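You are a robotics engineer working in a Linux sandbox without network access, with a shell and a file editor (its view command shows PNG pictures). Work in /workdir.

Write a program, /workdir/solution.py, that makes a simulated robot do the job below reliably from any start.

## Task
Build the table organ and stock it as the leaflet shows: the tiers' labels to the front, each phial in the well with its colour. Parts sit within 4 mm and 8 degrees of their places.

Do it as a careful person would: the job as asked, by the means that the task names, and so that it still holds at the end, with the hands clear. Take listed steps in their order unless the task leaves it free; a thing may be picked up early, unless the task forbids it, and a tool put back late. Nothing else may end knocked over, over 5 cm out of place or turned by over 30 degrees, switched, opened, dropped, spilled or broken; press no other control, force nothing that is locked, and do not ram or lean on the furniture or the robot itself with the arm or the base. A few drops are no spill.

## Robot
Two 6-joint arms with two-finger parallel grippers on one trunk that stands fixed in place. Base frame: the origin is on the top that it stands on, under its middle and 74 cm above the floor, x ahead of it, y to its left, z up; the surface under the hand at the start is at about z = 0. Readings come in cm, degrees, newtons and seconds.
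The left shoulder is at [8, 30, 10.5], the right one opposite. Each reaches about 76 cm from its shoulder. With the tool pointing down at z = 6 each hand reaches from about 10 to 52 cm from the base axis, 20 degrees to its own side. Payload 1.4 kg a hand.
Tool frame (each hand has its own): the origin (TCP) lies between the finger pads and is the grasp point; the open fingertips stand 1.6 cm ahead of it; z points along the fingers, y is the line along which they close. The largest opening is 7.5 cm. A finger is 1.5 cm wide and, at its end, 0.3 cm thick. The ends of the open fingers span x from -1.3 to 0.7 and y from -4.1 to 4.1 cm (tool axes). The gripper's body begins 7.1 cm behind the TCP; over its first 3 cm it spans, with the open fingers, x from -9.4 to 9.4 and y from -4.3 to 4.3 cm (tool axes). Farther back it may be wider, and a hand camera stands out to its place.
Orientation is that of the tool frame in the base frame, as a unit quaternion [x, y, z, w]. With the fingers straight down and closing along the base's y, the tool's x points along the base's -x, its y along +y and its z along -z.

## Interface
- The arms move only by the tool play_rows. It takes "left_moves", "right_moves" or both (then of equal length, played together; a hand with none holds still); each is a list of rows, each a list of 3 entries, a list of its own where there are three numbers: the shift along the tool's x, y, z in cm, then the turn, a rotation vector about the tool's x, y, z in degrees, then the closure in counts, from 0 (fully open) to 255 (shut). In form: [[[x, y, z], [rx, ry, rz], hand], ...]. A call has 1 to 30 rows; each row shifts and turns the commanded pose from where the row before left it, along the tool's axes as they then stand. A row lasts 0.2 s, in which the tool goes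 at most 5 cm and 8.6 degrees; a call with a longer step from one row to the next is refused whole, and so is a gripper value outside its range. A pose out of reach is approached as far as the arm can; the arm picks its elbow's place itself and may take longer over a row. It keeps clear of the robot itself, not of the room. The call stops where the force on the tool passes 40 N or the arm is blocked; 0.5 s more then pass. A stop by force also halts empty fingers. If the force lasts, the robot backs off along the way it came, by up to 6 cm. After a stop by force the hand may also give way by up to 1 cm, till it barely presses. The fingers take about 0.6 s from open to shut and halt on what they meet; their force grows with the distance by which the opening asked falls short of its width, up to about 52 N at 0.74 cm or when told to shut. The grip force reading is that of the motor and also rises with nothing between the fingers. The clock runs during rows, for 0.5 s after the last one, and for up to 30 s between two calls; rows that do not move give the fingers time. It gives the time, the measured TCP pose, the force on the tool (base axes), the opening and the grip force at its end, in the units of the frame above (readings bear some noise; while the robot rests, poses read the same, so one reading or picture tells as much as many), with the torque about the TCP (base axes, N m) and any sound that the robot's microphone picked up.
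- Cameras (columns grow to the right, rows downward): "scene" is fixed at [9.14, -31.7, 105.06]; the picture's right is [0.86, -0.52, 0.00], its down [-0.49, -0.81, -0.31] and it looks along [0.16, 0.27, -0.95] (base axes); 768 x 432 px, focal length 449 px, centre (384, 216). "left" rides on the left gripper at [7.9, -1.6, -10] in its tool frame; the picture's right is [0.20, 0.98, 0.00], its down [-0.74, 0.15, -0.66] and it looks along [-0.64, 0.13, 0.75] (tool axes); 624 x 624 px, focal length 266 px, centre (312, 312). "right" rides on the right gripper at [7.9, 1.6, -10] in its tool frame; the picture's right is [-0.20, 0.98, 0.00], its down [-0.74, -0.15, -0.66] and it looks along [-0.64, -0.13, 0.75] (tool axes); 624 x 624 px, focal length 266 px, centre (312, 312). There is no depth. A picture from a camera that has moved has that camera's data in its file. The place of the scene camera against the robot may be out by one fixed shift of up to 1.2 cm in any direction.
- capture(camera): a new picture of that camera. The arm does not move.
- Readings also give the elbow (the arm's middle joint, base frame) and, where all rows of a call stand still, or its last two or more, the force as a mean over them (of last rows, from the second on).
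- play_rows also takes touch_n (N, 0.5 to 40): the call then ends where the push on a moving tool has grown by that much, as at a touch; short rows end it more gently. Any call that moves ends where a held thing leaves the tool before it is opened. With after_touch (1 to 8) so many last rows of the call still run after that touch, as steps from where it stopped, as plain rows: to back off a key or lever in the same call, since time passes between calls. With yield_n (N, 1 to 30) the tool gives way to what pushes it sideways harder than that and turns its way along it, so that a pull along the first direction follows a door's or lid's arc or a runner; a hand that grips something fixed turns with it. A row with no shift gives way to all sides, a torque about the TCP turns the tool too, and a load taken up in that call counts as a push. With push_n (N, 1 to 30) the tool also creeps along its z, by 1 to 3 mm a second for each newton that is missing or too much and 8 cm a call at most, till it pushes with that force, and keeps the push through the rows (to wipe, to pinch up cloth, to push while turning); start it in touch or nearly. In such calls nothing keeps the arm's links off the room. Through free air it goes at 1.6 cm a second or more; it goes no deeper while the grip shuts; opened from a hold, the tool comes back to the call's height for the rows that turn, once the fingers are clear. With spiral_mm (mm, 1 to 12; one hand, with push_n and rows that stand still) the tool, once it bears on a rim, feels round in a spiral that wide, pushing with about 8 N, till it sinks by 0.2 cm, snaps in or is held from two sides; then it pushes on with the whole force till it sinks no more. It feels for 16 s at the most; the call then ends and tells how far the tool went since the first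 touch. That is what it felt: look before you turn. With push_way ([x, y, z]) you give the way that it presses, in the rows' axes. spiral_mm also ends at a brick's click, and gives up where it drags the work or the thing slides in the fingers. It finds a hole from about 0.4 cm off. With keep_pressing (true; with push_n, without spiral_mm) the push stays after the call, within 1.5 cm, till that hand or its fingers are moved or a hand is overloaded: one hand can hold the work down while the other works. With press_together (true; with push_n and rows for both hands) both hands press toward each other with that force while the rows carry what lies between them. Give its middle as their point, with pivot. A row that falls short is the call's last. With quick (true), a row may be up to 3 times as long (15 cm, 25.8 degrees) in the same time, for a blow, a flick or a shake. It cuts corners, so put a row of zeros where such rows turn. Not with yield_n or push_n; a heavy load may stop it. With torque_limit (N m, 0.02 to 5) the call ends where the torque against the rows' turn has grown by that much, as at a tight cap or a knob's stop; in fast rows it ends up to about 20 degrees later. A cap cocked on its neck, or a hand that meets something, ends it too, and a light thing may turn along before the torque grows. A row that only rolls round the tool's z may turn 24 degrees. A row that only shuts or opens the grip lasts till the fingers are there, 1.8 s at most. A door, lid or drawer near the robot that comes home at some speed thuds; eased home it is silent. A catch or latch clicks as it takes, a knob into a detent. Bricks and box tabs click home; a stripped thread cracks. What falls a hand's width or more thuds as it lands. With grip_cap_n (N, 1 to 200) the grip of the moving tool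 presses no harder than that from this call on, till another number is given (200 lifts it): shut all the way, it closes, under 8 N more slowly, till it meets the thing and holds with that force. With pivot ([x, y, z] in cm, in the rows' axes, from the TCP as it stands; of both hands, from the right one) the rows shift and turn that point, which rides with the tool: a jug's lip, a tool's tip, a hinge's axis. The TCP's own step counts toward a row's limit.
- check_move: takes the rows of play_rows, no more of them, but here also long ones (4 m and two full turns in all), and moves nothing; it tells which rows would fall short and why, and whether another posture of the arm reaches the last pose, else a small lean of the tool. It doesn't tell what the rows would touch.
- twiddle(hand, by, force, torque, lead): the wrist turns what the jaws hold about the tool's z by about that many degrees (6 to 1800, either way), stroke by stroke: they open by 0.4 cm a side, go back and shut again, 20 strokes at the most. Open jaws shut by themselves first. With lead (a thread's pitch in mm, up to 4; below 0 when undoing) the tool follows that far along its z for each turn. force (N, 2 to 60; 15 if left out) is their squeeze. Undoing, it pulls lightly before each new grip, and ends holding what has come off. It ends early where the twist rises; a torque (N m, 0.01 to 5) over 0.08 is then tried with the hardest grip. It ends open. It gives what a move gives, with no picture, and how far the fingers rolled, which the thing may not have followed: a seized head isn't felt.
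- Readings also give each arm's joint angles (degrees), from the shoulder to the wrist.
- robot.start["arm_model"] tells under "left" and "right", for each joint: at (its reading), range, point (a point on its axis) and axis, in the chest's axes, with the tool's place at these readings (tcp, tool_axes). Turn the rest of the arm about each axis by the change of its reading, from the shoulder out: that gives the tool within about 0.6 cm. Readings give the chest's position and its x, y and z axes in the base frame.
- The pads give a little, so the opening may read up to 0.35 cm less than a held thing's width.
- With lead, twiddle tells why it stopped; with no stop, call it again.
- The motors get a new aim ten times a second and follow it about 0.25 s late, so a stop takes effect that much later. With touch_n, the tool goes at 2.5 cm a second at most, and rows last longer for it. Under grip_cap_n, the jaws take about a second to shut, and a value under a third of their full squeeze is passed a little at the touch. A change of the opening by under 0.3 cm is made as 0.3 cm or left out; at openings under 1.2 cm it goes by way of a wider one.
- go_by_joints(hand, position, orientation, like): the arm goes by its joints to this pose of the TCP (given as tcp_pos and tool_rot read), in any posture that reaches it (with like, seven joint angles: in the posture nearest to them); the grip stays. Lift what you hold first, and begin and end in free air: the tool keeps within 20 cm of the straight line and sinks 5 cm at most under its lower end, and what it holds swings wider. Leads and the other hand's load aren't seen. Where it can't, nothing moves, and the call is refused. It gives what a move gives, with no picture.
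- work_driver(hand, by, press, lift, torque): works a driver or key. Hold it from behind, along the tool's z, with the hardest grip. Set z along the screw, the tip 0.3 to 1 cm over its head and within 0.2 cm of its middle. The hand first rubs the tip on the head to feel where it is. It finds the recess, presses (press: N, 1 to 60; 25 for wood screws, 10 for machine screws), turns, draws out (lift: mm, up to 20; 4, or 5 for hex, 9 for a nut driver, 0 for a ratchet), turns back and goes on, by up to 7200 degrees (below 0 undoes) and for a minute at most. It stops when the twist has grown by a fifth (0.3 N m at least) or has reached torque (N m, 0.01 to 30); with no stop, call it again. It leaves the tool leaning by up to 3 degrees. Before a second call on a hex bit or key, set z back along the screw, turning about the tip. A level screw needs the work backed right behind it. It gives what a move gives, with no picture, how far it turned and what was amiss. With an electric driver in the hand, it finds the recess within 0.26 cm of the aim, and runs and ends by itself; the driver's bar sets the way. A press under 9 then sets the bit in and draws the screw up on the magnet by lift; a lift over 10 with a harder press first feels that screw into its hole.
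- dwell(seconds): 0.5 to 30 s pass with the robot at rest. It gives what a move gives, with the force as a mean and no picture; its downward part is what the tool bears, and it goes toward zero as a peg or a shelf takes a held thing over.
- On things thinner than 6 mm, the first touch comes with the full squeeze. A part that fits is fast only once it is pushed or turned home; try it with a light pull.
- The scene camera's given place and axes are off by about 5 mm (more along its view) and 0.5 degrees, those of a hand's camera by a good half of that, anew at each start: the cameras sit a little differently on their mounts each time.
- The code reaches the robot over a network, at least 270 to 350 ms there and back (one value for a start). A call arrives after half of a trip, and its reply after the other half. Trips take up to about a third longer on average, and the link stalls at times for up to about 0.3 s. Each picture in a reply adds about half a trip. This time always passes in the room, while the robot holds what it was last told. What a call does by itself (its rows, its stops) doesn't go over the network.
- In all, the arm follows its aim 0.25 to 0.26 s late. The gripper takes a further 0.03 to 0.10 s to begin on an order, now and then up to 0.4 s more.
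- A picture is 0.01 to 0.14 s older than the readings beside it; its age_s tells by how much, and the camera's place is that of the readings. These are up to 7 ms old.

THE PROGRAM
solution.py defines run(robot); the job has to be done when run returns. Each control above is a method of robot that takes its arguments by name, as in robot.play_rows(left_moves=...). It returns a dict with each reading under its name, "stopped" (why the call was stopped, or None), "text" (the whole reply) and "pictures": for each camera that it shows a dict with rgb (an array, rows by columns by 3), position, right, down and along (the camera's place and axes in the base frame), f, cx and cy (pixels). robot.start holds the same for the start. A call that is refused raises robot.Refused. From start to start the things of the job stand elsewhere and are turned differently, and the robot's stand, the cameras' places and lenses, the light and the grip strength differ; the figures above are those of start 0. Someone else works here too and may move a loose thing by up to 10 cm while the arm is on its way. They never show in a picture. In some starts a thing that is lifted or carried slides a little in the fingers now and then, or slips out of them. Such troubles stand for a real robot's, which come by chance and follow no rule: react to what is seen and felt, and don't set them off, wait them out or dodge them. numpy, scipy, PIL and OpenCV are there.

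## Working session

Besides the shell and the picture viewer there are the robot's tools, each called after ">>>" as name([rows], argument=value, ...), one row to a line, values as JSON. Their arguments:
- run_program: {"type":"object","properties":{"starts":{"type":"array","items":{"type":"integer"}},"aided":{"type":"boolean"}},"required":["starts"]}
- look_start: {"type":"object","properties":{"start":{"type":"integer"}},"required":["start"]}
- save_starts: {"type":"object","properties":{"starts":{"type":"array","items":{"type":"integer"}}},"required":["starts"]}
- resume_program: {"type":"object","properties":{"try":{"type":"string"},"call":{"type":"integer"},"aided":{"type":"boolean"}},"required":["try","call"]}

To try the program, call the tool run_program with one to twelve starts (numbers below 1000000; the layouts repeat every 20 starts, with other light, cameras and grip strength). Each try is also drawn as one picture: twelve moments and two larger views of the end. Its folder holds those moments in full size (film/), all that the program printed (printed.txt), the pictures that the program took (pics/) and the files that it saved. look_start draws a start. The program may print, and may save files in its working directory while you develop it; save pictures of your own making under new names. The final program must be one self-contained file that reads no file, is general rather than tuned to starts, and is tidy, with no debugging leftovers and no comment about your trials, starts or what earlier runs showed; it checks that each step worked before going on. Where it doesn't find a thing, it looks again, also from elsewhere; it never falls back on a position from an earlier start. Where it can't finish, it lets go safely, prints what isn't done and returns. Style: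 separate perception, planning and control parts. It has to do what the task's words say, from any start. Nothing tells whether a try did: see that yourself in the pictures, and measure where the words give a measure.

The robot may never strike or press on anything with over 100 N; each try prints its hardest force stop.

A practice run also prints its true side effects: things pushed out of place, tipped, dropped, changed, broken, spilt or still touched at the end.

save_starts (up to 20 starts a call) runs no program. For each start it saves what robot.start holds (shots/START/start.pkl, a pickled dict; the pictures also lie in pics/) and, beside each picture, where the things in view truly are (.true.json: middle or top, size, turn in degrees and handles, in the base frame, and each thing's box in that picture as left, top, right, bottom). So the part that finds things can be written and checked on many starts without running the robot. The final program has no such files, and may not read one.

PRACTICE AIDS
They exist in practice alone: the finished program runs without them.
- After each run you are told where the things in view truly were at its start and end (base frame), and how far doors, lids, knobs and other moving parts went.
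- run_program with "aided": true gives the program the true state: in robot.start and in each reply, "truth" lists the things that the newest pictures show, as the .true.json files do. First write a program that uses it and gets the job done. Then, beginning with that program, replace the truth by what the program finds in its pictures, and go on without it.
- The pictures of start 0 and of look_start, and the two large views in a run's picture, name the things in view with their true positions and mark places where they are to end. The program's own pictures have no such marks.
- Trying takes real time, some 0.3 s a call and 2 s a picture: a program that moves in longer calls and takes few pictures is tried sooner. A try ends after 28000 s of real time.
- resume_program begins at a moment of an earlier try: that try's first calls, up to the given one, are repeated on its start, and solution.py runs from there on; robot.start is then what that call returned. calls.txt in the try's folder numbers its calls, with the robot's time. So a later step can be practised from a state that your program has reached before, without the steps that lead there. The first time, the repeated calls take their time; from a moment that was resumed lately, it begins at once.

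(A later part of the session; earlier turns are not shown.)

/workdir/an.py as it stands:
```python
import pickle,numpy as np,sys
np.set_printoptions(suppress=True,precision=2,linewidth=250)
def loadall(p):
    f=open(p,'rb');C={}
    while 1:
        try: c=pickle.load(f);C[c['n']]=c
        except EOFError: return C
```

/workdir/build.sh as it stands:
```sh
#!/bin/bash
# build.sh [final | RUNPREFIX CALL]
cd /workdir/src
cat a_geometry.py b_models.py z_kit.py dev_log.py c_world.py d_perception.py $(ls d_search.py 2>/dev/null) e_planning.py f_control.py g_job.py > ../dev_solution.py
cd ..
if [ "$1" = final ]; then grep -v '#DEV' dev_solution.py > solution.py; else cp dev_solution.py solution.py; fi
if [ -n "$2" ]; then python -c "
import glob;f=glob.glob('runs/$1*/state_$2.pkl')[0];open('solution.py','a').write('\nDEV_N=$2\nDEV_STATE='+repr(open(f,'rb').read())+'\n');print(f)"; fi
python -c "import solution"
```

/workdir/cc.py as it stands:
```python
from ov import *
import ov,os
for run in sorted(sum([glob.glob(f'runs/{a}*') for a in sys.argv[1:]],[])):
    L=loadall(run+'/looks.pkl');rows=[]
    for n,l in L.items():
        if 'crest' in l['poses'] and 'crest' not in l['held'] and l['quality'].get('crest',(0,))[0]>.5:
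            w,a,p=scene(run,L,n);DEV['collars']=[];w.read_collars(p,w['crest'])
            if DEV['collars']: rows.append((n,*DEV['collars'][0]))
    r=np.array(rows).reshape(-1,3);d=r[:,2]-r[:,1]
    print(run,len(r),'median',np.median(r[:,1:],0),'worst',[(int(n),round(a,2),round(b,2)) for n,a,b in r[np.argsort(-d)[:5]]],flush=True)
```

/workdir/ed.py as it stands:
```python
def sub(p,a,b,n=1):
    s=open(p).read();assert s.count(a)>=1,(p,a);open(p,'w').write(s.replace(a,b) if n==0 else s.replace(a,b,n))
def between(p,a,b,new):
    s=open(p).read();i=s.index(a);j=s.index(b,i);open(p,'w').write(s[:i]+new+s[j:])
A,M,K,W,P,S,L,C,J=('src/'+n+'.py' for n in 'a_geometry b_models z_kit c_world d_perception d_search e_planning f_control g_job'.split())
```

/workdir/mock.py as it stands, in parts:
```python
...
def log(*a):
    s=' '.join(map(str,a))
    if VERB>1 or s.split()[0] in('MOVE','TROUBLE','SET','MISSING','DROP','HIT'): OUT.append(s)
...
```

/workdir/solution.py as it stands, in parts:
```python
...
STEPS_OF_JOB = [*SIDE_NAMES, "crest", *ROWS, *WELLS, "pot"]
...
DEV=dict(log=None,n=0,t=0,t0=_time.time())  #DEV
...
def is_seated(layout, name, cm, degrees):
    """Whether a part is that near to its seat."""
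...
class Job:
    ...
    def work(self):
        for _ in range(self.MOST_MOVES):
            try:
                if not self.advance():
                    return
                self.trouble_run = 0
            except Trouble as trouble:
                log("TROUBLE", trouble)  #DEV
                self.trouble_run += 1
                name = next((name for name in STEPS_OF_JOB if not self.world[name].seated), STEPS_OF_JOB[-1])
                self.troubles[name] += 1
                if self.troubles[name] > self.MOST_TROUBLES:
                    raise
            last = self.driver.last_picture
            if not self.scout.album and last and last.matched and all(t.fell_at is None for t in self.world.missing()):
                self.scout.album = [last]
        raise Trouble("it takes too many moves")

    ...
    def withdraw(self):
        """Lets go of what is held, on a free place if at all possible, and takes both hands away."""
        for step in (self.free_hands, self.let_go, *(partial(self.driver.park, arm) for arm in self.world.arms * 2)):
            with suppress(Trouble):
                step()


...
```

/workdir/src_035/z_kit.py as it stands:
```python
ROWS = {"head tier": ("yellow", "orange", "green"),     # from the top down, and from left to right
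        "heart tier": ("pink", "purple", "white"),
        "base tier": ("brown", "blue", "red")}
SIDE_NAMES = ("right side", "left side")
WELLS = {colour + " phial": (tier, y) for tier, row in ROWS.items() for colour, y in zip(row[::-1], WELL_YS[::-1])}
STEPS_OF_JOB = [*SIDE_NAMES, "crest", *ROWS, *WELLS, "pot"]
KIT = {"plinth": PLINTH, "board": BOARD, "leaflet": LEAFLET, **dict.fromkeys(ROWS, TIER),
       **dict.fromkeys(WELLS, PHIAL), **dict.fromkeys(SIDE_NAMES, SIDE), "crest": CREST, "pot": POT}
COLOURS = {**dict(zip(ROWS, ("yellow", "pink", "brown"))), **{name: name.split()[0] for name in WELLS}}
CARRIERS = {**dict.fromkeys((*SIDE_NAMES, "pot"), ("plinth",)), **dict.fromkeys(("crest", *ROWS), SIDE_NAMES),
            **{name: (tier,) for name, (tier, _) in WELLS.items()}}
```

View /workdir/runs/035_start148/film.png

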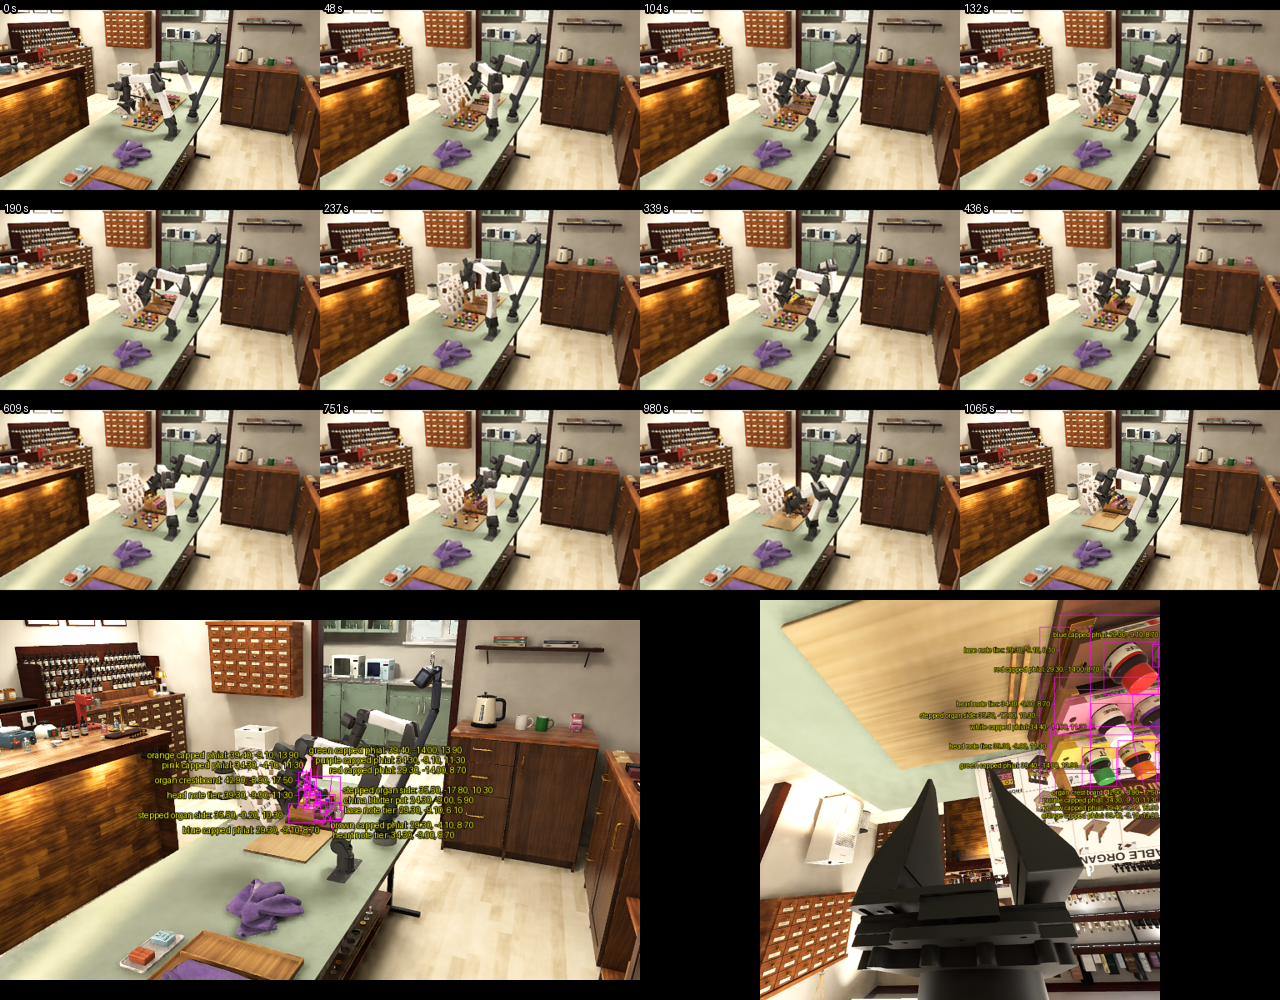

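```bash
cd /workdir && awk '$1>=95 && $1<=165' runs/035_start154/log.txt | cut -c1-200; python cc.py 035 2>&1 | tail -8
```

```text
 95   width 0.73 0.72
 98   look r [-0.01  0.01 -0.02] [0.02 0.   0.04] 8 cres:69/131
 98   in hand [-0.05  0.01 -0.08] [ 0.1   0.12 -0.04] 0.7
100   look r [-0.08 -0.06  0.08] [ 0.14 -0.28 -0.25] 16 cres:64/129
103   look l [-0.08  0.04  0.06] [ 0.06 -0.07 -0.17] 9 cres:74/119
104   look r [-0.02 -0.02  0.  ] [-0.19 -0.02  0.01] 15 cres:68/132
107   hover (0, 0, 0) [0.49 0.01 2.91 0.43 0.   2.91] [  0.34 -25.04   0.18] [ 1.6  0.2 -0.7]
109   entry [-0.16  0.09  1.6  -0.1   0.09  1.6 ] [ 0.01 -1.04 -0.19] [-1.5  0.4 -2. ]
110   look l [-0.01 -0.    0.01] [-0.02 -0.01 -0.02] 9 cres:67/121
110   SLID crest 0.53 0.64 [-0.04 -0.27  0.09 -1.57  0.63 -0.32]
111   look r [-0.02  0.05  0.03] [0.11 0.03 0.08] 15 cres:64/111
111   entered [-0.21 -0.04  1.97  0.01 -0.04  1.55] [-1.37 -0.29 -0.72] [-1.5  0.4 -2. ]
112   SLID crest 0.66 0.7 [-0.02  0.29 -0.1   1.43  0.21  0.2 ]
113   look l [-0.  0.  0.] [-0.   -0.   -0.01] 9 cres:70/127
113   SLID crest 0.54 0.65 [-0.02 -0.34  0.2  -1.7   0.28 -0.21]
114   look r [-0.01  0.02  0.01] [ 0.04 -0.04  0.03] 16 cres:65/120
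116   look l [-0.01 -0.    0.01] [ 0. -0. -0.] 9 cres:70/117
117   look r [ 0.03 -0.06 -0.04] [-0.12  0.04 -0.13] 16 cres:67/117
122   hover (0, 0, 0) [0.48 0.   2.89 0.5  0.   2.89] [  0.25 -25.22  -0.08] [1.6 0.2 1.4]
124   entry [0.22 0.26 1.75 0.02 0.26 1.94] [ 0.64 -1.86  0.64] [-2.7  0.9  2.2]
125   look l [-0.01 -0.    0.  ] [-0.    0.01 -0.02] 9 cres:66/120
125   SLID crest 0.4 0.65 [-0.01 -0.24  0.02 -1.56  0.08  0.22]
126   look r [-0.    0.06  0.06] [ 0.2  -0.12  0.03] 16 cres:65/88
126   entered [0.19 0.07 2.76 0.09 0.   1.26] [-4.84 -2.12  0.41] [-2.7  0.9  2.2]
128   look l [-0.    0.01  0.  ] [ 0.03 -0.   -0.05] 9 cres:68/124
129   look r [-0.02 -0.02 -0.05] [-0.08  0.1   0.  ] 16 cres:63/93
131   look l [-0.  0. -0.] [ 0.01 -0.   -0.02] 9 cres:74/119
132   look r [ 0.01 -0.01  0.01] [-0.01 -0.03 -0.02] 16 cres:62/92
135   hover (0.13, 0, -0.05) [0.61 0.01 2.82 0.57 0.01 2.78] [  0.18 -25.08   0.14] [ 0.3 -0.4  0. ]
137   entry [0.2  0.26 1.77 0.08 0.26 2.07] [ 0.98 -1.46  0.37] [-1.3  0.5  2.1]
138   look l [-0.01  0.01 -0.01] [ 0.03  0.05 -0.03] 9 cres:69/123
138   SLID crest 0.61 0.67 [-0.03 -0.11 -0.02 -0.46 -0.08  0.26]
139   look r [-0.03  0.04  0.05] [ 0.16 -0.07  0.05] 15 cres:67/70
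139   entered [0.08 0.03 2.54 0.03 0.01 1.62] [-2.95 -1.83  0.21] [-1.3  0.5  2.1]
141   look l [-0.   -0.    0.01] [-0.    0.01  0.  ] 9 cres:69/125
142   look r [ 0.01 -0.01 -0.06] [-0.03  0.09 -0.03] 16 cres:67/75
144   look l [-0. -0.  0.] [0.   0.01 0.  ] 9 cres:73/119
145   look r [ 0.   -0.01 -0.02] [-0.05  0.02 -0.  ] 15 cres:67/75
148   hover (-0.13, 0, 0.05) [0.28 0.02 2.86 0.26 0.02 2.95] [  0.64 -24.9   -0.02] [ 0.   0.2 -0.5]
150   entry [-0.05  0.11  1.79 -0.11  0.11  1.83] [ 0.14 -1.34  0.19] [-1.5  0.3 -0.8]
151   look l [-0. -0.  0.] [-0.01 -0.   -0.  ] 9 cres:66/123
152   look r [ 0.01 -0.02  0.04] [-0.09 -0.06 -0.03] 15 cres:62/52
152   entered [-0.05  0.02  1.83 -0.    0.02  1.91] [ 0.26 -1.45 -0.17] [-1.5  0.3 -0.8]
156   ledge [0.04 0.03 1.4  0.01 0.03 1.41] [0.01 0.03 0.1 ] [ 1.5 -0.2  0.5]
157     push False [ 0.01 -0.03 -0.08] [ 2.1 -0.3  3.5]
159   look l [-0. -0.  0.] [-0.01  0.   -0.  ] 9 cres:69/121
160   look r [-0.01  0.   -0.  ] [ 0.    0.05 -0.02] 13 cres:63/53
160   down [-0.07  0.03  0.03  0.02  0.04 -0.03] [-0.2   0.25 -0.3 ] [ 1.8 -0.1  3.8]
163   look l [-0.  0.  0.] [-0.  0.  0.] 9 
164   look r [-0.04  0.03  0.01] [0.02 0.04 0.07] 15 
164   placed [ 0.03  0.07 -0.03] [-0.17  0.21 -0.12]
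164 MOVE head tier right 0.8 final tilt 15 t=324 rss=424
runs/035_start142 22 median [0.8  0.66] worst [(531, 0.78, 0.81), (102, 0.68, 0.66), (504, 0.87, 0.84), (414, 0.83, 0.81), (502, 0.81, 0.77)]
runs/035_start145 35 median [0.81 0.61] worst [(125, 0.79, 0.79), (314, 0.67, 0.65), (553, 0.81, 0.74), (323, 0.79, 0.69), (404, 0.8, 0.7)]
runs/035_start148 27 median [0.81 0.62] worst [(320, 0.81, 0.73), (322, 0.76, 0.68), (125, 0.78, 0.7), (395, 0.79, 0.69), (490, 0.79, 0.69)]
runs/035_start151 25 median [0.76 0.65] worst [(27, 0.65, 0.75), (54, 0.71, 0.78), (417, 0.74, 0.78), (14, 0.72, 0.72), (508, 0.76, 0.76)]
runs/035_start154 26 median [0.8  0.62] worst [(276, 0.72, 0.74), (530, 0.77, 0.77), (441, 0.77, 0.69), (349, 0.76, 0.67), (592, 0.79, 0.68)]
runs/035_start157 35 median [0.8 0.6] worst [(580, 0.74, 0.73), (93, 0.76, 0.69), (291, 0.83, 0.75), (101, 0.7, 0.62), (126, 0.78, 0.68)]
```

```bash
cd /workdir && awk '$1>=238 && $1<=275' runs/035_start157/log.txt | cut -c1-200
```

```text
239   look l [ 0.03  0.01 -0.06] [ 0.07  0.06 -0.13] 13 
241   look l [ 0.01 -0.01 -0.01] [-0.04  0.02  0.03] 12 
243   look l [ 0.02  0.03 -0.  ] [ 0.03 -0.05  0.07] 11 
247   look l [-0.01  0.01  0.01] [-0.01  0.03  0.02] 10 
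247   before grip [ 0.02 -0.06 -0.06]
248   width 2.58 2.65
250   SLID green phial 0.56 0.67 [-0.03  0.01 -1.11  0.13 -0.87 -0.01]
251   look l [-0.02 -0.03 -0.01] [-0.07  0.08 -0.13] 11 gree:67/83
251   in hand [0.6  0.01 0.99] [ 0.   -1.08 -0.01] 2.55
251 TROUBLE the green phial has slid in the fingers
251 SET DOWN 130 [30.74 38.63  1.2 ]
253   look l [0.03 0.   0.01] [ 0.03 -0.09  0.17] 10 gree:72/86
255   look l [ 0.    0.02 -0.01] [0.08 0.02 0.05] 11 gree:69/87
257   hover (0, 0, 0) [-0.05  0.    0.36] [-0.02  0.    0.2 ] [ 0.2 -0.3  0.5]
258     push False [-0.07 -0.06 -0.11] [-1.6  0.   4.7]
260   look l [0.01 0.02 0.02] [ 0.05 -0.06 -0.02] 11 gree:68/86
260   down [ 0.1  -0.04  0.05] [-0.13  0.56 -0.29] [-1.7  0.6  8.5]
263   look l [-0.07 -0.04  0.04] [-0.11  0.11 -0.2 ] 12 
263 MOVE green phial left 2.65 final tilt 45 t=484 rss=463
265   look l [ 0.05  0.03 -0.03] [ 0.07 -0.1   0.  ] 16 
267   look l [ 0.01 -0.   -0.  ] [-0.03  0.    0.11] 14 
269   look l [-0.    0.01  0.01] [ 0.01  0.01 -0.04] 13 
275   look l [-0.01  0.01 -0.  ] [0.04 0.02 0.06] 7 
275   before grip [-0.    0.    0.04]
```

```bash
cd /workdir && export OMP_NUM_THREADS=1 && python - <<'E'
from ed import *
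sub(J,"""            except Trouble as trouble:
                log("TROUBLE", trouble)  #DEV
""","""            except (Trouble, np.linalg.LinAlgError) as trouble:
                log("TROUBLE", trouble)  #DEV
""")
sub(J,"""    except Trouble as trouble:
        print("Stopped:", trouble)
    job.withdraw()
    layout = job.world.layout()
    undone = [name for name in STEPS_OF_JOB if job.world[name].missed or not is_seated(layout, name, 0.5, 8)]
    print("Not done: " + ", ".join(undone) if undone else "The organ is built and stocked.")
""","""    except Trouble as trouble:
        print("Stopped:", trouble)
    finally:
        job.withdraw()
        layout = job.world.layout()
        undone = [name for name in STEPS_OF_JOB if job.world[name].missed or not is_seated(layout, name, 0.5, 8)]
        print("Not done: " + ", ".join(undone) if undone else "The organ is built and stocked.")
""") if 0 else None
sub(J,"""    except Trouble as trouble:
        print("Stopped:", trouble)
""","""    except Exception as error:      # whatever has gone wrong, the hands still have to let go safely
        print("Stopped:", error)
        import traceback; traceback.print_exc()  #DEV
""")
E
./build.sh && python mock.py 0 2>&1 | tail -3; ./build.sh final && tail -15 solution.py && awk 'length>120{print FILENAME": "FNR": "length}' solution.py; grep -c DEV solution.py; md5sum solution.py; cp solution.py final_036.py
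```

```text
== 0 The organ is built and stocked.
  cpu 6s sim 643s calls 444 gap 0.47
        for step in (self.free_hands, self.let_go, *(partial(self.driver.park, arm) for arm in self.world.arms * 2)):
            with suppress(Trouble):
                step()


def run(robot):
    job = Job(robot)
    try:
        job.work()
    except Exception as error:      # whatever has gone wrong, the hands still have to let go safely
        print("Stopped:", error)
    job.withdraw()
    layout = job.world.layout()
    undone = [name for name in STEPS_OF_JOB if job.world[name].missed or not is_seated(layout, name, 0.5, 8)]
    print("Not done: " + ", ".join(undone) if undone else "The organ is built and stocked.")
0
ae121f158697f7a57cda91b3a5ce7ea5  solution.py
```

>>> run_program(starts=[143,144,147,155,156,159])

```text
start 143: the program ran to its end; ended at 962 s after 553 calls; force stops 0; side effects: none; picture: runs/036_start143/film.png
truly, at the start (base frame, cm): stepped organ side middle [29.5, 0.5, 8.7], turned -90.0 degrees; stepped organ side middle [29.5, 5.0, 8.7], turned -90.0 degrees; organ crest board middle [29.5, -28.5, 3.4], turned 0.0 degrees; base note tier middle [29.5, -42.3, 2.1], turned -180.0 degrees; brown capped phial middle [25.6, 16.1, 4.2], turned 92.0 degrees; blue capped phial middle [32.4, 23.0, 4.2], turned -90.0 degrees; red capped phial middle [20.0, 11.0, 4.2], turned -90.0 degrees; heart note tier middle [29.5, -50.1, 2.1], turned -180.0 degrees; pink capped phial middle [33.0, 10.0, 4.2], turned 4.0 degrees; purple capped phial middle [20.0, 23.0, 4.2], turned -90.0 degrees; white capped phial middle [26.5, 9.9, 4.2], turned 38.0 degrees; head note tier middle [29.5, -34.5, 2.1], turned -180.0 degrees; yellow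 capped phial middle [32.9, 15.6, 4.2], turned 12.0 degrees; orange capped phial middle [20.0, 17.0, 4.2], turned -90.0 degrees; green capped phial middle [26.2, 23.0, 4.2], turned -90.0 degrees; china blotter pot middle [40.7, 14.1, 4.3], turned -58.0 degrees
truly, at the end (base frame, cm): stepped organ side middle [30.6, -22.8, 10.3], turned -90.0 degrees; stepped organ side middle [30.5, -5.2, 10.3], turned -90.0 degrees; organ crest board middle [38.0, -14.0, 17.5], turned 90.0 degrees; base note tier middle [24.4, -14.0, 6.1], turned -90.0 degrees; brown capped phial middle [24.4, -9.1, 8.7], turned 99.0 degrees; blue capped phial middle [24.5, -14.0, 8.7], turned -102.0 degrees; red capped phial middle [24.5, -19.0, 8.7], turned -148.0 degrees; heart note tier middle [29.4, -14.0, 8.7], turned -90.0 degrees; pink capped phial middle [29.5, -9.0, 11.3], turned 12.0 degrees; purple capped phial middle [29.5, -14.0, 11.3], turned -153.0 degrees; white capped phial middle [29.5, -19.0, 11.3], turned -10.0 degrees; head note tier middle [34.3, -14.0, 11.3], turned -90.0 degrees; yellow capped phial middle [34.4, -9.0, 13.9], turned -58.0 degrees; orange capped phial middle [34.4, -14.1, 13.9], turned -168.0 degrees; green capped phial middle [34.4, -19.1, 13.9], turned -55.0 degrees; china blotter pot middle [19.3, -14.1, 5.9], turned -52.0 degrees
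The organ is built and stocked.

start 144: the program ran to its end; ended at 1000 s after 590 calls; force stops 0; side effects: none; picture: runs/036_start144/film.png
truly, at the start (base frame, cm): stepped organ side middle [34.5, 5.5, 8.7], turned -90.0 degrees; stepped organ side middle [34.5, 10.0, 8.7], turned -90.0 degrees; organ crest board middle [47.7, -18.3, 3.4], turned -90.0 degrees; base note tier middle [34.5, -37.3, 2.1], turned -180.0 degrees; brown capped phial middle [31.2, 22.0, 4.2], turned -90.0 degrees; blue capped phial middle [37.2, 27.1, 4.2], turned 77.0 degrees; red capped phial middle [25.0, 16.0, 4.2], turned -90.0 degrees; heart note tier middle [34.5, -45.1, 2.1], turned -180.0 degrees; pink capped phial middle [35.9, 15.8, 4.2], turned 79.0 degrees; purple capped phial middle [25.0, 28.0, 4.2], turned -90.0 degrees; white capped phial middle [29.9, 14.4, 4.2], turned -120.0 degrees; head note tier middle [34.5, -29.5, 2.1], turned -180.0 degrees; yellow capped phial middle [37.4, 22.0, 4.2], turned -90.0 degrees; orange capped phial middle [25.0, 22.0, 4.2], turned -90.0 degrees; green capped phial middle [31.2, 28.0, 4.2], turned -90.0 degrees; china blotter pot middle [43.1, 14.3, 4.3], turned 160.0 degrees
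truly, at the end (base frame, cm): stepped organ side middle [35.5, -17.8, 10.3], turned -90.0 degrees; stepped organ side middle [35.5, -0.2, 10.3], turned -90.0 degrees; organ crest board middle [42.9, -9.0, 17.5], turned -90.0 degrees; base note tier middle [29.4, -9.1, 6.1], turned -90.0 degrees; brown capped phial middle [29.4, -4.1, 8.7], turned -89.0 degrees; blue capped phial middle [29.4, -9.2, 8.7], turned 69.0 degrees; red capped phial middle [29.5, -14.2, 8.7], turned -141.0 degrees; heart note tier middle [34.3, -9.0, 8.7], turned -90.0 degrees; pink capped phial middle [34.4, -4.0, 11.3], turned 89.0 degrees; purple capped phial middle [34.4, -9.0, 11.3], turned -70.0 degrees; white capped phial middle [34.3, -14.0, 11.3], turned -180.0 degrees; head note tier middle [39.4, -9.1, 11.3], turned -90.0 degrees; yellow capped phial middle [39.4, -4.1, 13.9], turned -4.0 degrees; orange capped phial middle [39.5, -9.1, 13.9], turned -171.0 degrees; green capped phial middle [39.4, -14.1, 13.9], turned -140.0 degrees; china blotter pot middle [24.3, -9.1, 5.9], turned 179.0 degrees
The organ is built and stocked.

start 147: the program ran to its end; ended at 935 s after 533 calls; force stops 0; side effects: none; picture: runs/036_start147/film.png
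truly, at the start (base frame, cm): stepped organ side middle [34.5, 10.5, 8.7], turned -90.0 degrees; stepped organ side middle [34.5, 15.0, 8.7], turned -90.0 degrees; organ crest board middle [34.5, -18.5, 3.4], turned 0.0 degrees; base note tier middle [34.5, -32.3, 2.1], turned -180.0 degrees; brown capped phial middle [31.2, 27.0, 4.2], turned -90.0 degrees; blue capped phial middle [37.4, 33.0, 4.2], turned -90.0 degrees; red capped phial middle [26.5, 21.9, 4.2], turned 126.0 degrees; heart note tier middle [33.5, -41.0, 2.1], turned -171.0 degrees; pink capped phial middle [37.4, 21.0, 4.2], turned -90.0 degrees; purple capped phial middle [25.0, 33.0, 4.2], turned -90.0 degrees; white capped phial middle [31.2, 21.0, 4.2], turned -90.0 degrees; head note tier middle [34.5, -24.5, 2.1], turned -180.0 degrees; yellow capped phial middle [36.1, 25.4, 4.2], turned 96.0 degrees; orange capped phial middle [25.0, 27.0, 4.2], turned -90.0 degrees; green capped phial middle [31.2, 33.0, 4.2], turned -90.0 degrees; china blotter pot middle [43.6, 20.8, 4.3], turned 9.0 degrees
truly, at the end (base frame, cm): stepped organ side middle [35.5, -12.9, 10.3], turned -90.0 degrees; stepped organ side middle [35.5, 4.8, 10.3], turned -90.0 degrees; organ crest board middle [42.9, -4.1, 17.5], turned 90.0 degrees; base note tier middle [29.3, -4.1, 6.1], turned -90.0 degrees; brown capped phial middle [29.3, 0.9, 8.7], turned -112.0 degrees; blue capped phial middle [29.4, -4.0, 8.7], turned -116.0 degrees; red capped phial middle [29.3, -9.0, 8.7], turned 113.0 degrees; heart note tier middle [34.3, -4.0, 8.7], turned -90.0 degrees; pink capped phial middle [34.3, 1.0, 11.3], turned -84.0 degrees; purple capped phial middle [34.3, -4.1, 11.3], turned -149.0 degrees; white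 capped phial middle [34.3, -9.1, 11.3], turned -108.0 degrees; head note tier middle [39.3, -4.0, 11.3], turned -90.0 degrees; yellow capped phial middle [39.3, 1.0, 13.9], turned 127.0 degrees; orange capped phial middle [39.4, -4.1, 13.9], turned -40.0 degrees; green capped phial middle [39.3, -9.1, 13.9], turned -138.0 degrees; china blotter pot middle [24.3, -4.0, 5.9], turned 19.0 degrees
The organ is built and stocked.

start 155: the program ran to its end; ended at 1198 s after 722 calls; force stops 0; side effects: none; picture: runs/036_start155/film.png
truly, at the start (base frame, cm): stepped organ side middle [34.5, 5.5, 8.7], turned -90.0 degrees; stepped organ side middle [34.5, 10.0, 8.7], turned -90.0 degrees; organ crest board middle [34.5, -23.5, 3.4], turned 0.0 degrees; base note tier middle [34.5, -37.3, 2.1], turned -180.0 degrees; brown capped phial middle [31.2, 22.0, 4.2], turned -90.0 degrees; blue capped phial middle [37.8, 29.0, 4.2], turned 174.0 degrees; red capped phial middle [26.0, 15.1, 4.2], turned 103.0 degrees; heart note tier middle [34.5, -45.1, 2.1], turned -180.0 degrees; pink capped phial middle [37.4, 16.0, 4.2], turned -90.0 degrees; purple capped phial middle [26.7, 28.9, 4.2], turned -132.0 degrees; white capped phial middle [31.2, 16.0, 4.2], turned -90.0 degrees; head note tier middle [34.5, -29.5, 2.1], turned -180.0 degrees; yellow capped phial middle [37.4, 22.0, 4.2], turned -90.0 degrees; orange capped phial middle [26.0, 23.7, 4.2], turned 170.0 degrees; green capped phial middle [31.2, 28.0, 4.2], turned -90.0 degrees; china blotter pot middle [51.7, 22.8, 1.4], turned 81.0 degrees
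truly, at the end (base frame, cm): stepped organ side middle [35.7, -17.8, 10.3], turned -90.0 degrees; stepped organ side middle [35.6, -0.2, 10.3], turned -90.0 degrees; organ crest board middle [43.0, -9.0, 17.5], turned 90.0 degrees; base note tier middle [29.5, -9.0, 6.1], turned -90.0 degrees; brown capped phial middle [29.6, -4.0, 8.7], turned -89.0 degrees; blue capped phial middle [29.6, -9.1, 8.7], turned 160.0 degrees; red capped phial middle [29.6, -14.0, 8.7], turned 62.0 degrees; heart note tier middle [34.4, -9.0, 8.7], turned -89.0 degrees; pink capped phial middle [34.4, -4.1, 11.3], turned -83.0 degrees; purple capped phial middle [34.4, -9.1, 11.3], turned -170.0 degrees; white capped phial middle [34.5, -14.0, 11.3], turned -96.0 degrees; head note tier middle [39.5, -8.9, 11.3], turned -90.0 degrees; yellow capped phial middle [39.5, -4.0, 13.9], turned -85.0 degrees; orange capped phial middle [39.5, -8.9, 13.9], turned 118.0 degrees; green capped phial middle [39.5, -14.0, 13.9], turned -97.0 degrees; china blotter pot middle [24.4, -9.0, 5.9], turned 137.0 degrees
The organ is built and stocked.

start 156: the program ran to its end; ended at 1036 s after 589 calls; force stops 0; side effects: none; picture: runs/036_start156/film.png
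truly, at the start (base frame, cm): stepped organ side middle [34.5, 5.5, 8.7], turned -90.0 degrees; stepped organ side middle [34.5, 10.0, 8.7], turned -90.0 degrees; organ crest board middle [34.5, -23.5, 3.4], turned 0.0 degrees; base note tier middle [34.5, -37.3, 2.1], turned -180.0 degrees; brown capped phial middle [31.2, 22.0, 4.2], turned -90.0 degrees; blue capped phial middle [37.4, 28.0, 4.2], turned -90.0 degrees; red capped phial middle [26.4, 16.9, 4.2], turned -61.0 degrees; heart note tier middle [34.5, -45.1, 2.1], turned -180.0 degrees; pink capped phial middle [37.4, 16.0, 4.2], turned -90.0 degrees; purple capped phial middle [26.2, 26.7, 4.2], turned -106.0 degrees; white capped phial middle [31.2, 16.0, 4.2], turned -90.0 degrees; head note tier middle [34.5, -29.5, 2.1], turned -180.0 degrees; yellow capped phial middle [37.4, 22.0, 4.2], turned -90.0 degrees; orange capped phial middle [25.0, 22.0, 4.2], turned -90.0 degrees; green capped phial middle [31.2, 28.0, 4.2], turned -90.0 degrees; china blotter pot middle [52.3, 17.4, 1.4], turned -90.0 degrees
truly, at the end (base frame, cm): stepped organ side middle [35.5, -17.8, 10.3], turned -90.0 degrees; stepped organ side middle [35.5, -0.2, 10.3], turned -90.0 degrees; organ crest board middle [42.9, -8.9, 17.5], turned 90.0 degrees; base note tier middle [29.4, -9.0, 6.1], turned -90.0 degrees; brown capped phial middle [29.4, -4.0, 8.7], turned -91.0 degrees; blue capped phial middle [29.4, -9.0, 8.7], turned -103.0 degrees; red capped phial middle [29.5, -13.9, 8.7], turned -103.0 degrees; heart note tier middle [34.3, -9.1, 8.7], turned -90.0 degrees; pink capped phial middle [34.3, -4.1, 11.3], turned -86.0 degrees; purple capped phial middle [34.3, -9.1, 11.3], turned -142.0 degrees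; white capped phial middle [34.4, -14.0, 11.3], turned -152.0 degrees; head note tier middle [39.4, -9.1, 11.3], turned -90.0 degrees; yellow capped phial middle [39.4, -4.1, 13.9], turned -91.0 degrees; orange capped phial middle [39.5, -9.1, 13.9], turned 175.0 degrees; green capped phial middle [39.4, -14.0, 13.9], turned -130.0 degrees; china blotter pot middle [24.2, -9.0, 5.9], turned -159.0 degrees
The organ is built and stocked.

start 159: the program ran to its end; ended at 991 s after 412 calls; force stops 0; side effects: none; picture: runs/036_start159/film.png
truly, at the start (base frame, cm): stepped organ side middle [29.5, 0.5, 8.7], turned -90.0 degrees; stepped organ side middle [29.5, 5.0, 8.7], turned -90.0 degrees; organ crest board middle [29.5, -28.5, 3.4], turned 0.0 degrees; base note tier middle [29.5, -42.3, 2.1], turned -180.0 degrees; brown capped phial middle [26.2, 17.0, 4.2], turned -90.0 degrees; blue capped phial middle [32.4, 23.0, 4.2], turned -90.0 degrees; red capped phial middle [20.0, 11.0, 4.2], turned -90.0 degrees; heart note tier middle [29.5, -50.1, 2.1], turned -180.0 degrees; pink capped phial middle [32.4, 11.0, 4.2], turned -90.0 degrees; purple capped phial middle [20.0, 23.0, 4.2], turned -90.0 degrees; white capped phial middle [27.5, 10.2, 4.2], turned 24.0 degrees; head note tier middle [29.5, -34.5, 2.1], turned -180.0 degrees; yellow capped phial middle [30.7, 16.7, 4.2], turned -98.0 degrees; orange capped phial middle [20.0, 17.0, 4.2], turned -90.0 degrees; green capped phial middle [27.5, 22.2, 4.2], turned -157.0 degrees; china blotter pot middle [47.3, 19.1, 1.4], turned -92.0 degrees
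truly, at the end (base frame, cm): stepped organ side middle [30.5, -22.8, 10.3], turned -90.0 degrees; stepped organ side middle [30.5, -5.2, 10.3], turned -90.0 degrees; organ crest board middle [37.9, -14.1, 17.5], turned 90.0 degrees; base note tier middle [24.3, -14.0, 6.1], turned -90.0 degrees; brown capped phial middle [34.4, -14.1, 13.9], turned -113.0 degrees; blue capped phial middle [32.4, 23.0, 4.2], turned -90.0 degrees; red capped phial middle [20.0, 11.0, 4.2], turned -90.0 degrees; heart note tier middle [29.4, -14.0, 8.7], turned -90.0 degrees; pink capped phial middle [32.4, 11.0, 4.2], turned -90.0 degrees; white capped phial middle [27.5, 10.2, 4.2], turned 24.0 degrees; head note tier middle [34.4, -14.1, 11.3], turned -90.0 degrees; yellow capped phial middle [30.7, 16.7, 4.2], turned -98.0 degrees; orange capped phial middle [20.0, 17.0, 4.2], turned -90.0 degrees; green capped phial middle [34.3, -19.1, 13.9], turned -124.0 degrees; china blotter pot middle [47.3, 19.1, 1.4], turned -92.0 degrees; table organ plinth middle [28.5, -14.0, 2.6], turned -90.0 degrees
Stopped: the pot isn't where it was
Not done: orange phial, yellow phial, white phial, purple phial, pink phial, red phial, blue phial, brown phial, pot
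```

```bash
cd /workdir && ls runs/036_start159 && ls runs/036_start159/pics | wc -l && ls runs/036_start159/pics | head -8 && head -30 runs/036_start159/calls.txt | cut -c1-160; cat ov.py
```

```text
calls.txt
film
film.png
pics
printed.txt
solution.py
286
000_left.json
000_left.png
000_right.json
000_right.png
000_scene.json
000_scene.png
006_right.json
006_right.png
1 1.8 s play_rows
2 3.7 s play_rows
3 6.0 s play_rows
4 9.0 s play_rows
5 9.5 s capture
6 16.2 s play_rows
7 16.6 s capture
8 20.4 s play_rows
9 20.8 s capture
10 23.6 s play_rows
11 24.0 s capture
12 26.1 s play_rows
13 50.3 s play_rows
14 50.7 s capture
15 54.0 s play_rows
16 54.4 s capture
17 58.3 s play_rows
18 58.8 s capture
19 61.7 s play_rows
20 62.1 s capture
21 64.2 s play_rows
22 88.4 s play_rows
23 88.9 s capture
24 96.6 s play_rows
25 100.6 s play_rows
26 101.0 s capture
27 108.6 s play_rows
28 109.0 s capture
29 122.7 s play_rows
30 123.1 s capture
# ov.py run scale cols n[:x0,y0,x1,y1]...  overlay of the estimate (rotated pictures)
from an import *
import glob,json
exec(open('dev_solution.py').read())
log=lambda *a:0
def view_of(run,L,n):
    fs=sorted([f for f in glob.glob(run+'/pics/*.png') if '/000_' not in f],key=lambda f:int(f.split('/')[-1].split('_')[0]))
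    k=L[n]['cap']-1+len(fs)-max(l['cap'] for l in L.values()) if 'cap' in L[n] else sorted(L).index(n)+7
    return cv2.imread(fs[k])[:,:,::-1]
ST=pickle.load(open('shots/0/start.pkl','rb'))
NM=lambda k:k if k in KIT else k+' tier' if k+' tier' in KIT else k+' phial'
def scene(run,L,n):
    l=L[n];w=World(ST);a=w.arms[l['arm']=='right'];a.joints=a.seen_at=l['joints'];a.errors=l['errors'].copy();a.width=l['width']
    if 'mount' in l: a.mount=l['mount']
    o=w.arms[l['arm']!='right'];o.joints=l.get('other',o.linkage.backward(tool_pose((25,-33*o.sign,22),0,20)))
    o.errors=next((L[m]['errors'] for m in sorted(L,key=lambda m:abs(m-n)) if L[m]['arm']!=l['arm']),o.errors)
    p=Picture(view_of(run,L,n),a);p.camera=l['camera']
    for k,T in l['poses'].items(): w[NM(k)].local=T
    return w,a,p
def overlay(w,p,sc,crop=None,dots=True):
    im=cv2.resize(p.rgb.astype(np.uint8)[:,:,::-1],None,fx=sc,fy=sc,interpolation=cv2.INTER_CUBIC)
    for t in w.known() if dots else []:
        P,D=w.samples(p,t)
        for u in p.project(carry(t.pose,P)): cv2.circle(im,tuple(np.round(((u+.5)*sc-.5)*8).astype(int)),int(6+3*sc),(255,255,0),-1,cv2.LINE_AA,3)
    im=im[::-1,::-1]
    if crop: x0,y0,x1,y1=(int(c*sc) for c in crop);im=im[y0:y1,x0:x1]
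    return im.copy()
def montage(ims,cols,out='v/a.png'):
    h=max(i.shape[0] for i in ims);w=max(i.shape[1] for i in ims);ims=[cv2.copyMakeBorder(i,0,h-i.shape[0],0,w-i.shape[1],0) for i in ims]
    while len(ims)%cols: ims.append(np.zeros_like(ims[0]))
    cv2.imwrite(out,np.vstack([np.hstack(ims[k:k+cols]) for k in range(0,len(ims),cols)]))
if __name__=='__main__':
    run=glob.glob(f'runs/{sys.argv[1]}*')[0];L=loadall(run+'/looks.pkl');sc=float(sys.argv[2]);ims=[]
    for s in sys.argv[4:]:
        dots=not s.startswith('r');s=s.lstrip('r');n=int(s.split(':')[0]);crop=list(map(int,s.split(':')[1].split(','))) if ':' in s else (0,190,624,624)
        w,a,p=scene(run,L,n);im=overlay(w,p,sc,crop,dots);cv2.putText(im,str(n),(3,18),0,.7,(0,255,255),2);ims.append(im)
    montage(ims,int(sys.argv[3]))
```

View /workdir/runs/036_start159/film.png

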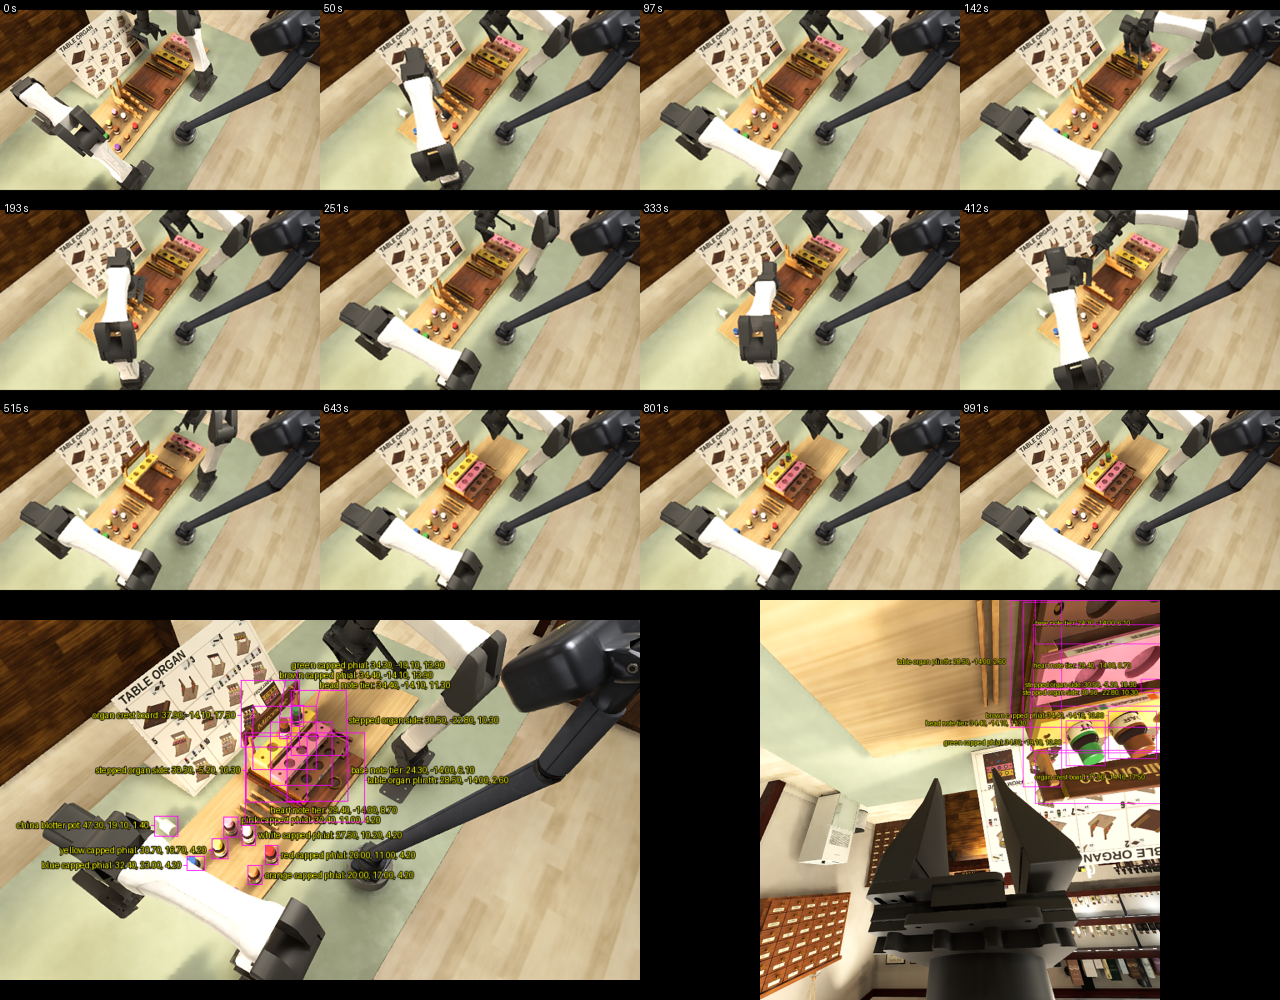

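```bash
cd /workdir && ls runs/036_start159/pics/*.png | sed 's/.*\///' | tr '\n' ' '; python - <<'E'
import cv2,glob,numpy as np
fs=sorted(glob.glob('runs/036_start159/pics/*.png'),key=lambda f:int(f.split('/')[-1].split('_')[0]))
fs=[f for f in fs if '/000_' not in f]
sel=fs[4:8]+fs[-6:-4]
ims=[cv2.imread(f)[::-1,::-1][190:].copy() for f in sel]
for f,im in zip(sel,ims): cv2.putText(im,f.split('/')[-1],(3,18),0,.7,(0,255,255),2)
cv2.imwrite('v/a.png',np.vstack([np.hstack(ims[i:i+2]) for i in range(0,6,2)]))
E
```

```text
000_left.png 000_right.png 000_scene.png 006_right.png 009_right.png 011_right.png 014_right.png 018_left.png 020_left.png 023_left.png 025_left.png 030_left.png 034_right.png 037_right.png 040_right.png 043_right.png 046_right.png 050_left.png 054_right.png 058_left.png 061_left.png 065_right.png 068_left.png 072_right.png 074_right.png 077_right.png 079_right.png 081_right.png 085_left.png 089_right.png 091_right.png 093_right.png 096_right.png 101_right.png 103_right.png 105_right.png 114_right.png 117_right.png 121_right.png 124_left.png 126_left.png 128_left.png 135_left.png 139_left.png 141_left.png 144_left.png 151_left.png 155_left.png 159_left.png 162_right.png 164_right.png 166_right.png 171_right.png 175_right.png 177_right.png 181_left.png 182_right.png 190_left.png 191_right.png 196_left.png 197_right.png 200_left.png 201_right.png 204_right.png 207_right.png 209_right.png 215_right.png 219_right.png 221_right.png 224_right.png 227_right.png 231_right.png 234_right.png 238_right.png 240_right.png 242_right.png 244_right.png 248_right.png 250_right.png 252_right.png 257_right.png 260_right.png 263_right.png 265_right.png 267_right.png 269_right.png 275_right.png 279_right.png 282_right.png 284_right.png 291_right.png 294_right.png 297_right.png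 299_right.png 302_left.png 305_right.png 309_left.png 311_left.png 313_left.png 315_left.png 319_left.png 323_left.png 327_left.png 329_left.png 334_left.png 336_left.png 339_left.png 341_left.png 344_right.png 347_right.png 349_right.png 354_right.png 358_right.png 360_right.png 362_right.png 369_right.png 374_right.png 377_right.png 379_right.png 382_left.png 385_right.png 388_left.png 392_right.png 395_left.png 398_right.png 401_left.png 404_right.png 408_left.png 411_right.png 414_left.png 417_right.png 420_left.png 424_right.png 427_left.png 430_right.png 433_left.png 436_right.png 439_left.png 443_right.png 446_left.png 449_right.png 452_left.png 455_right.png 
```

View /workdir/v/a.png

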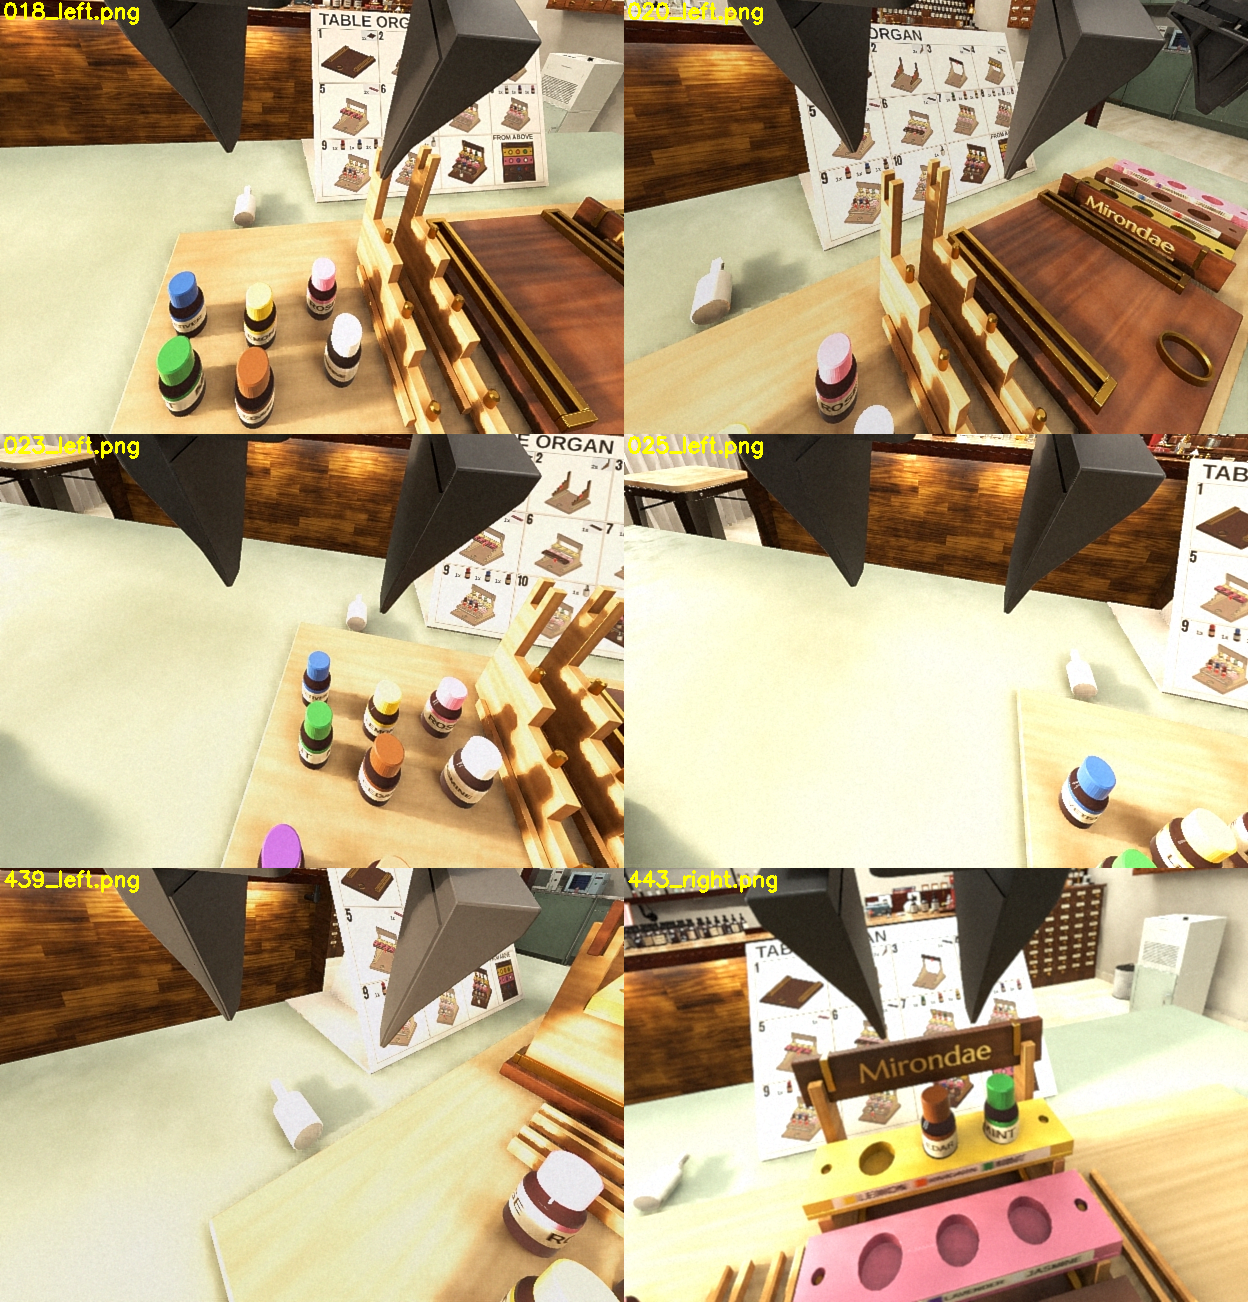

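>>> save_starts(starts=[1000,1001,1002,1003,1004,1005,1006,1007,1008,1009,1010,1011,1012,1013,1014,1015,1016,1017,1018,1019])

```text
shots/1000: start.pkl, pics/000_scene.true.json, pics/000_right.true.json, pics/000_left.true.json
shots/1001: start.pkl, pics/000_scene.true.json, pics/000_right.true.json, pics/000_left.true.json
shots/1002: start.pkl, pics/000_scene.true.json, pics/000_right.true.json, pics/000_left.true.json
shots/1003: start.pkl, pics/000_scene.true.json, pics/000_right.true.json, pics/000_left.true.json
shots/1004: start.pkl, pics/000_scene.true.json, pics/000_right.true.json, pics/000_left.true.json
shots/1005: start.pkl, pics/000_scene.true.json, pics/000_right.true.json, pics/000_left.true.json
shots/1006: start.pkl, pics/000_scene.true.json, pics/000_right.true.json, pics/000_left.true.json
shots/1007: start.pkl, pics/000_scene.true.json, pics/000_right.true.json, pics/000_left.true.json
shots/1008: start.pkl, pics/000_scene.true.json, pics/000_right.true.json, pics/000_left.true.json
shots/1009: start.pkl, pics/000_scene.true.json, pics/000_right.true.json, pics/000_left.true.json
shots/1010: start.pkl, pics/000_scene.true.json, pics/000_right.true.json, pics/000_left.true.json
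shots/1011: start.pkl, pics/000_scene.true.json, pics/000_right.true.json, pics/000_left.true.json
shots/1012: start.pkl, pics/000_scene.true.json, pics/000_right.true.json, pics/000_left.true.json
shots/1013: start.pkl, pics/000_scene.true.json, pics/000_right.true.json, pics/000_left.true.json
shots/1014: start.pkl, pics/000_scene.true.json, pics/000_right.true.json, pics/000_left.true.json
shots/1015: start.pkl, pics/000_scene.true.json, pics/000_right.true.json, pics/000_left.true.json
shots/1016: start.pkl, pics/000_scene.true.json, pics/000_right.true.json, pics/000_left.true.json
shots/1017: start.pkl, pics/000_scene.true.json, pics/000_right.true.json, pics/000_left.true.json
shots/1018: start.pkl, pics/000_scene.true.json, pics/000_right.true.json, pics/000_left.true.json
shots/1019: start.pkl, pics/000_scene.true.json, pics/000_right.true.json, pics/000_left.true.json
```

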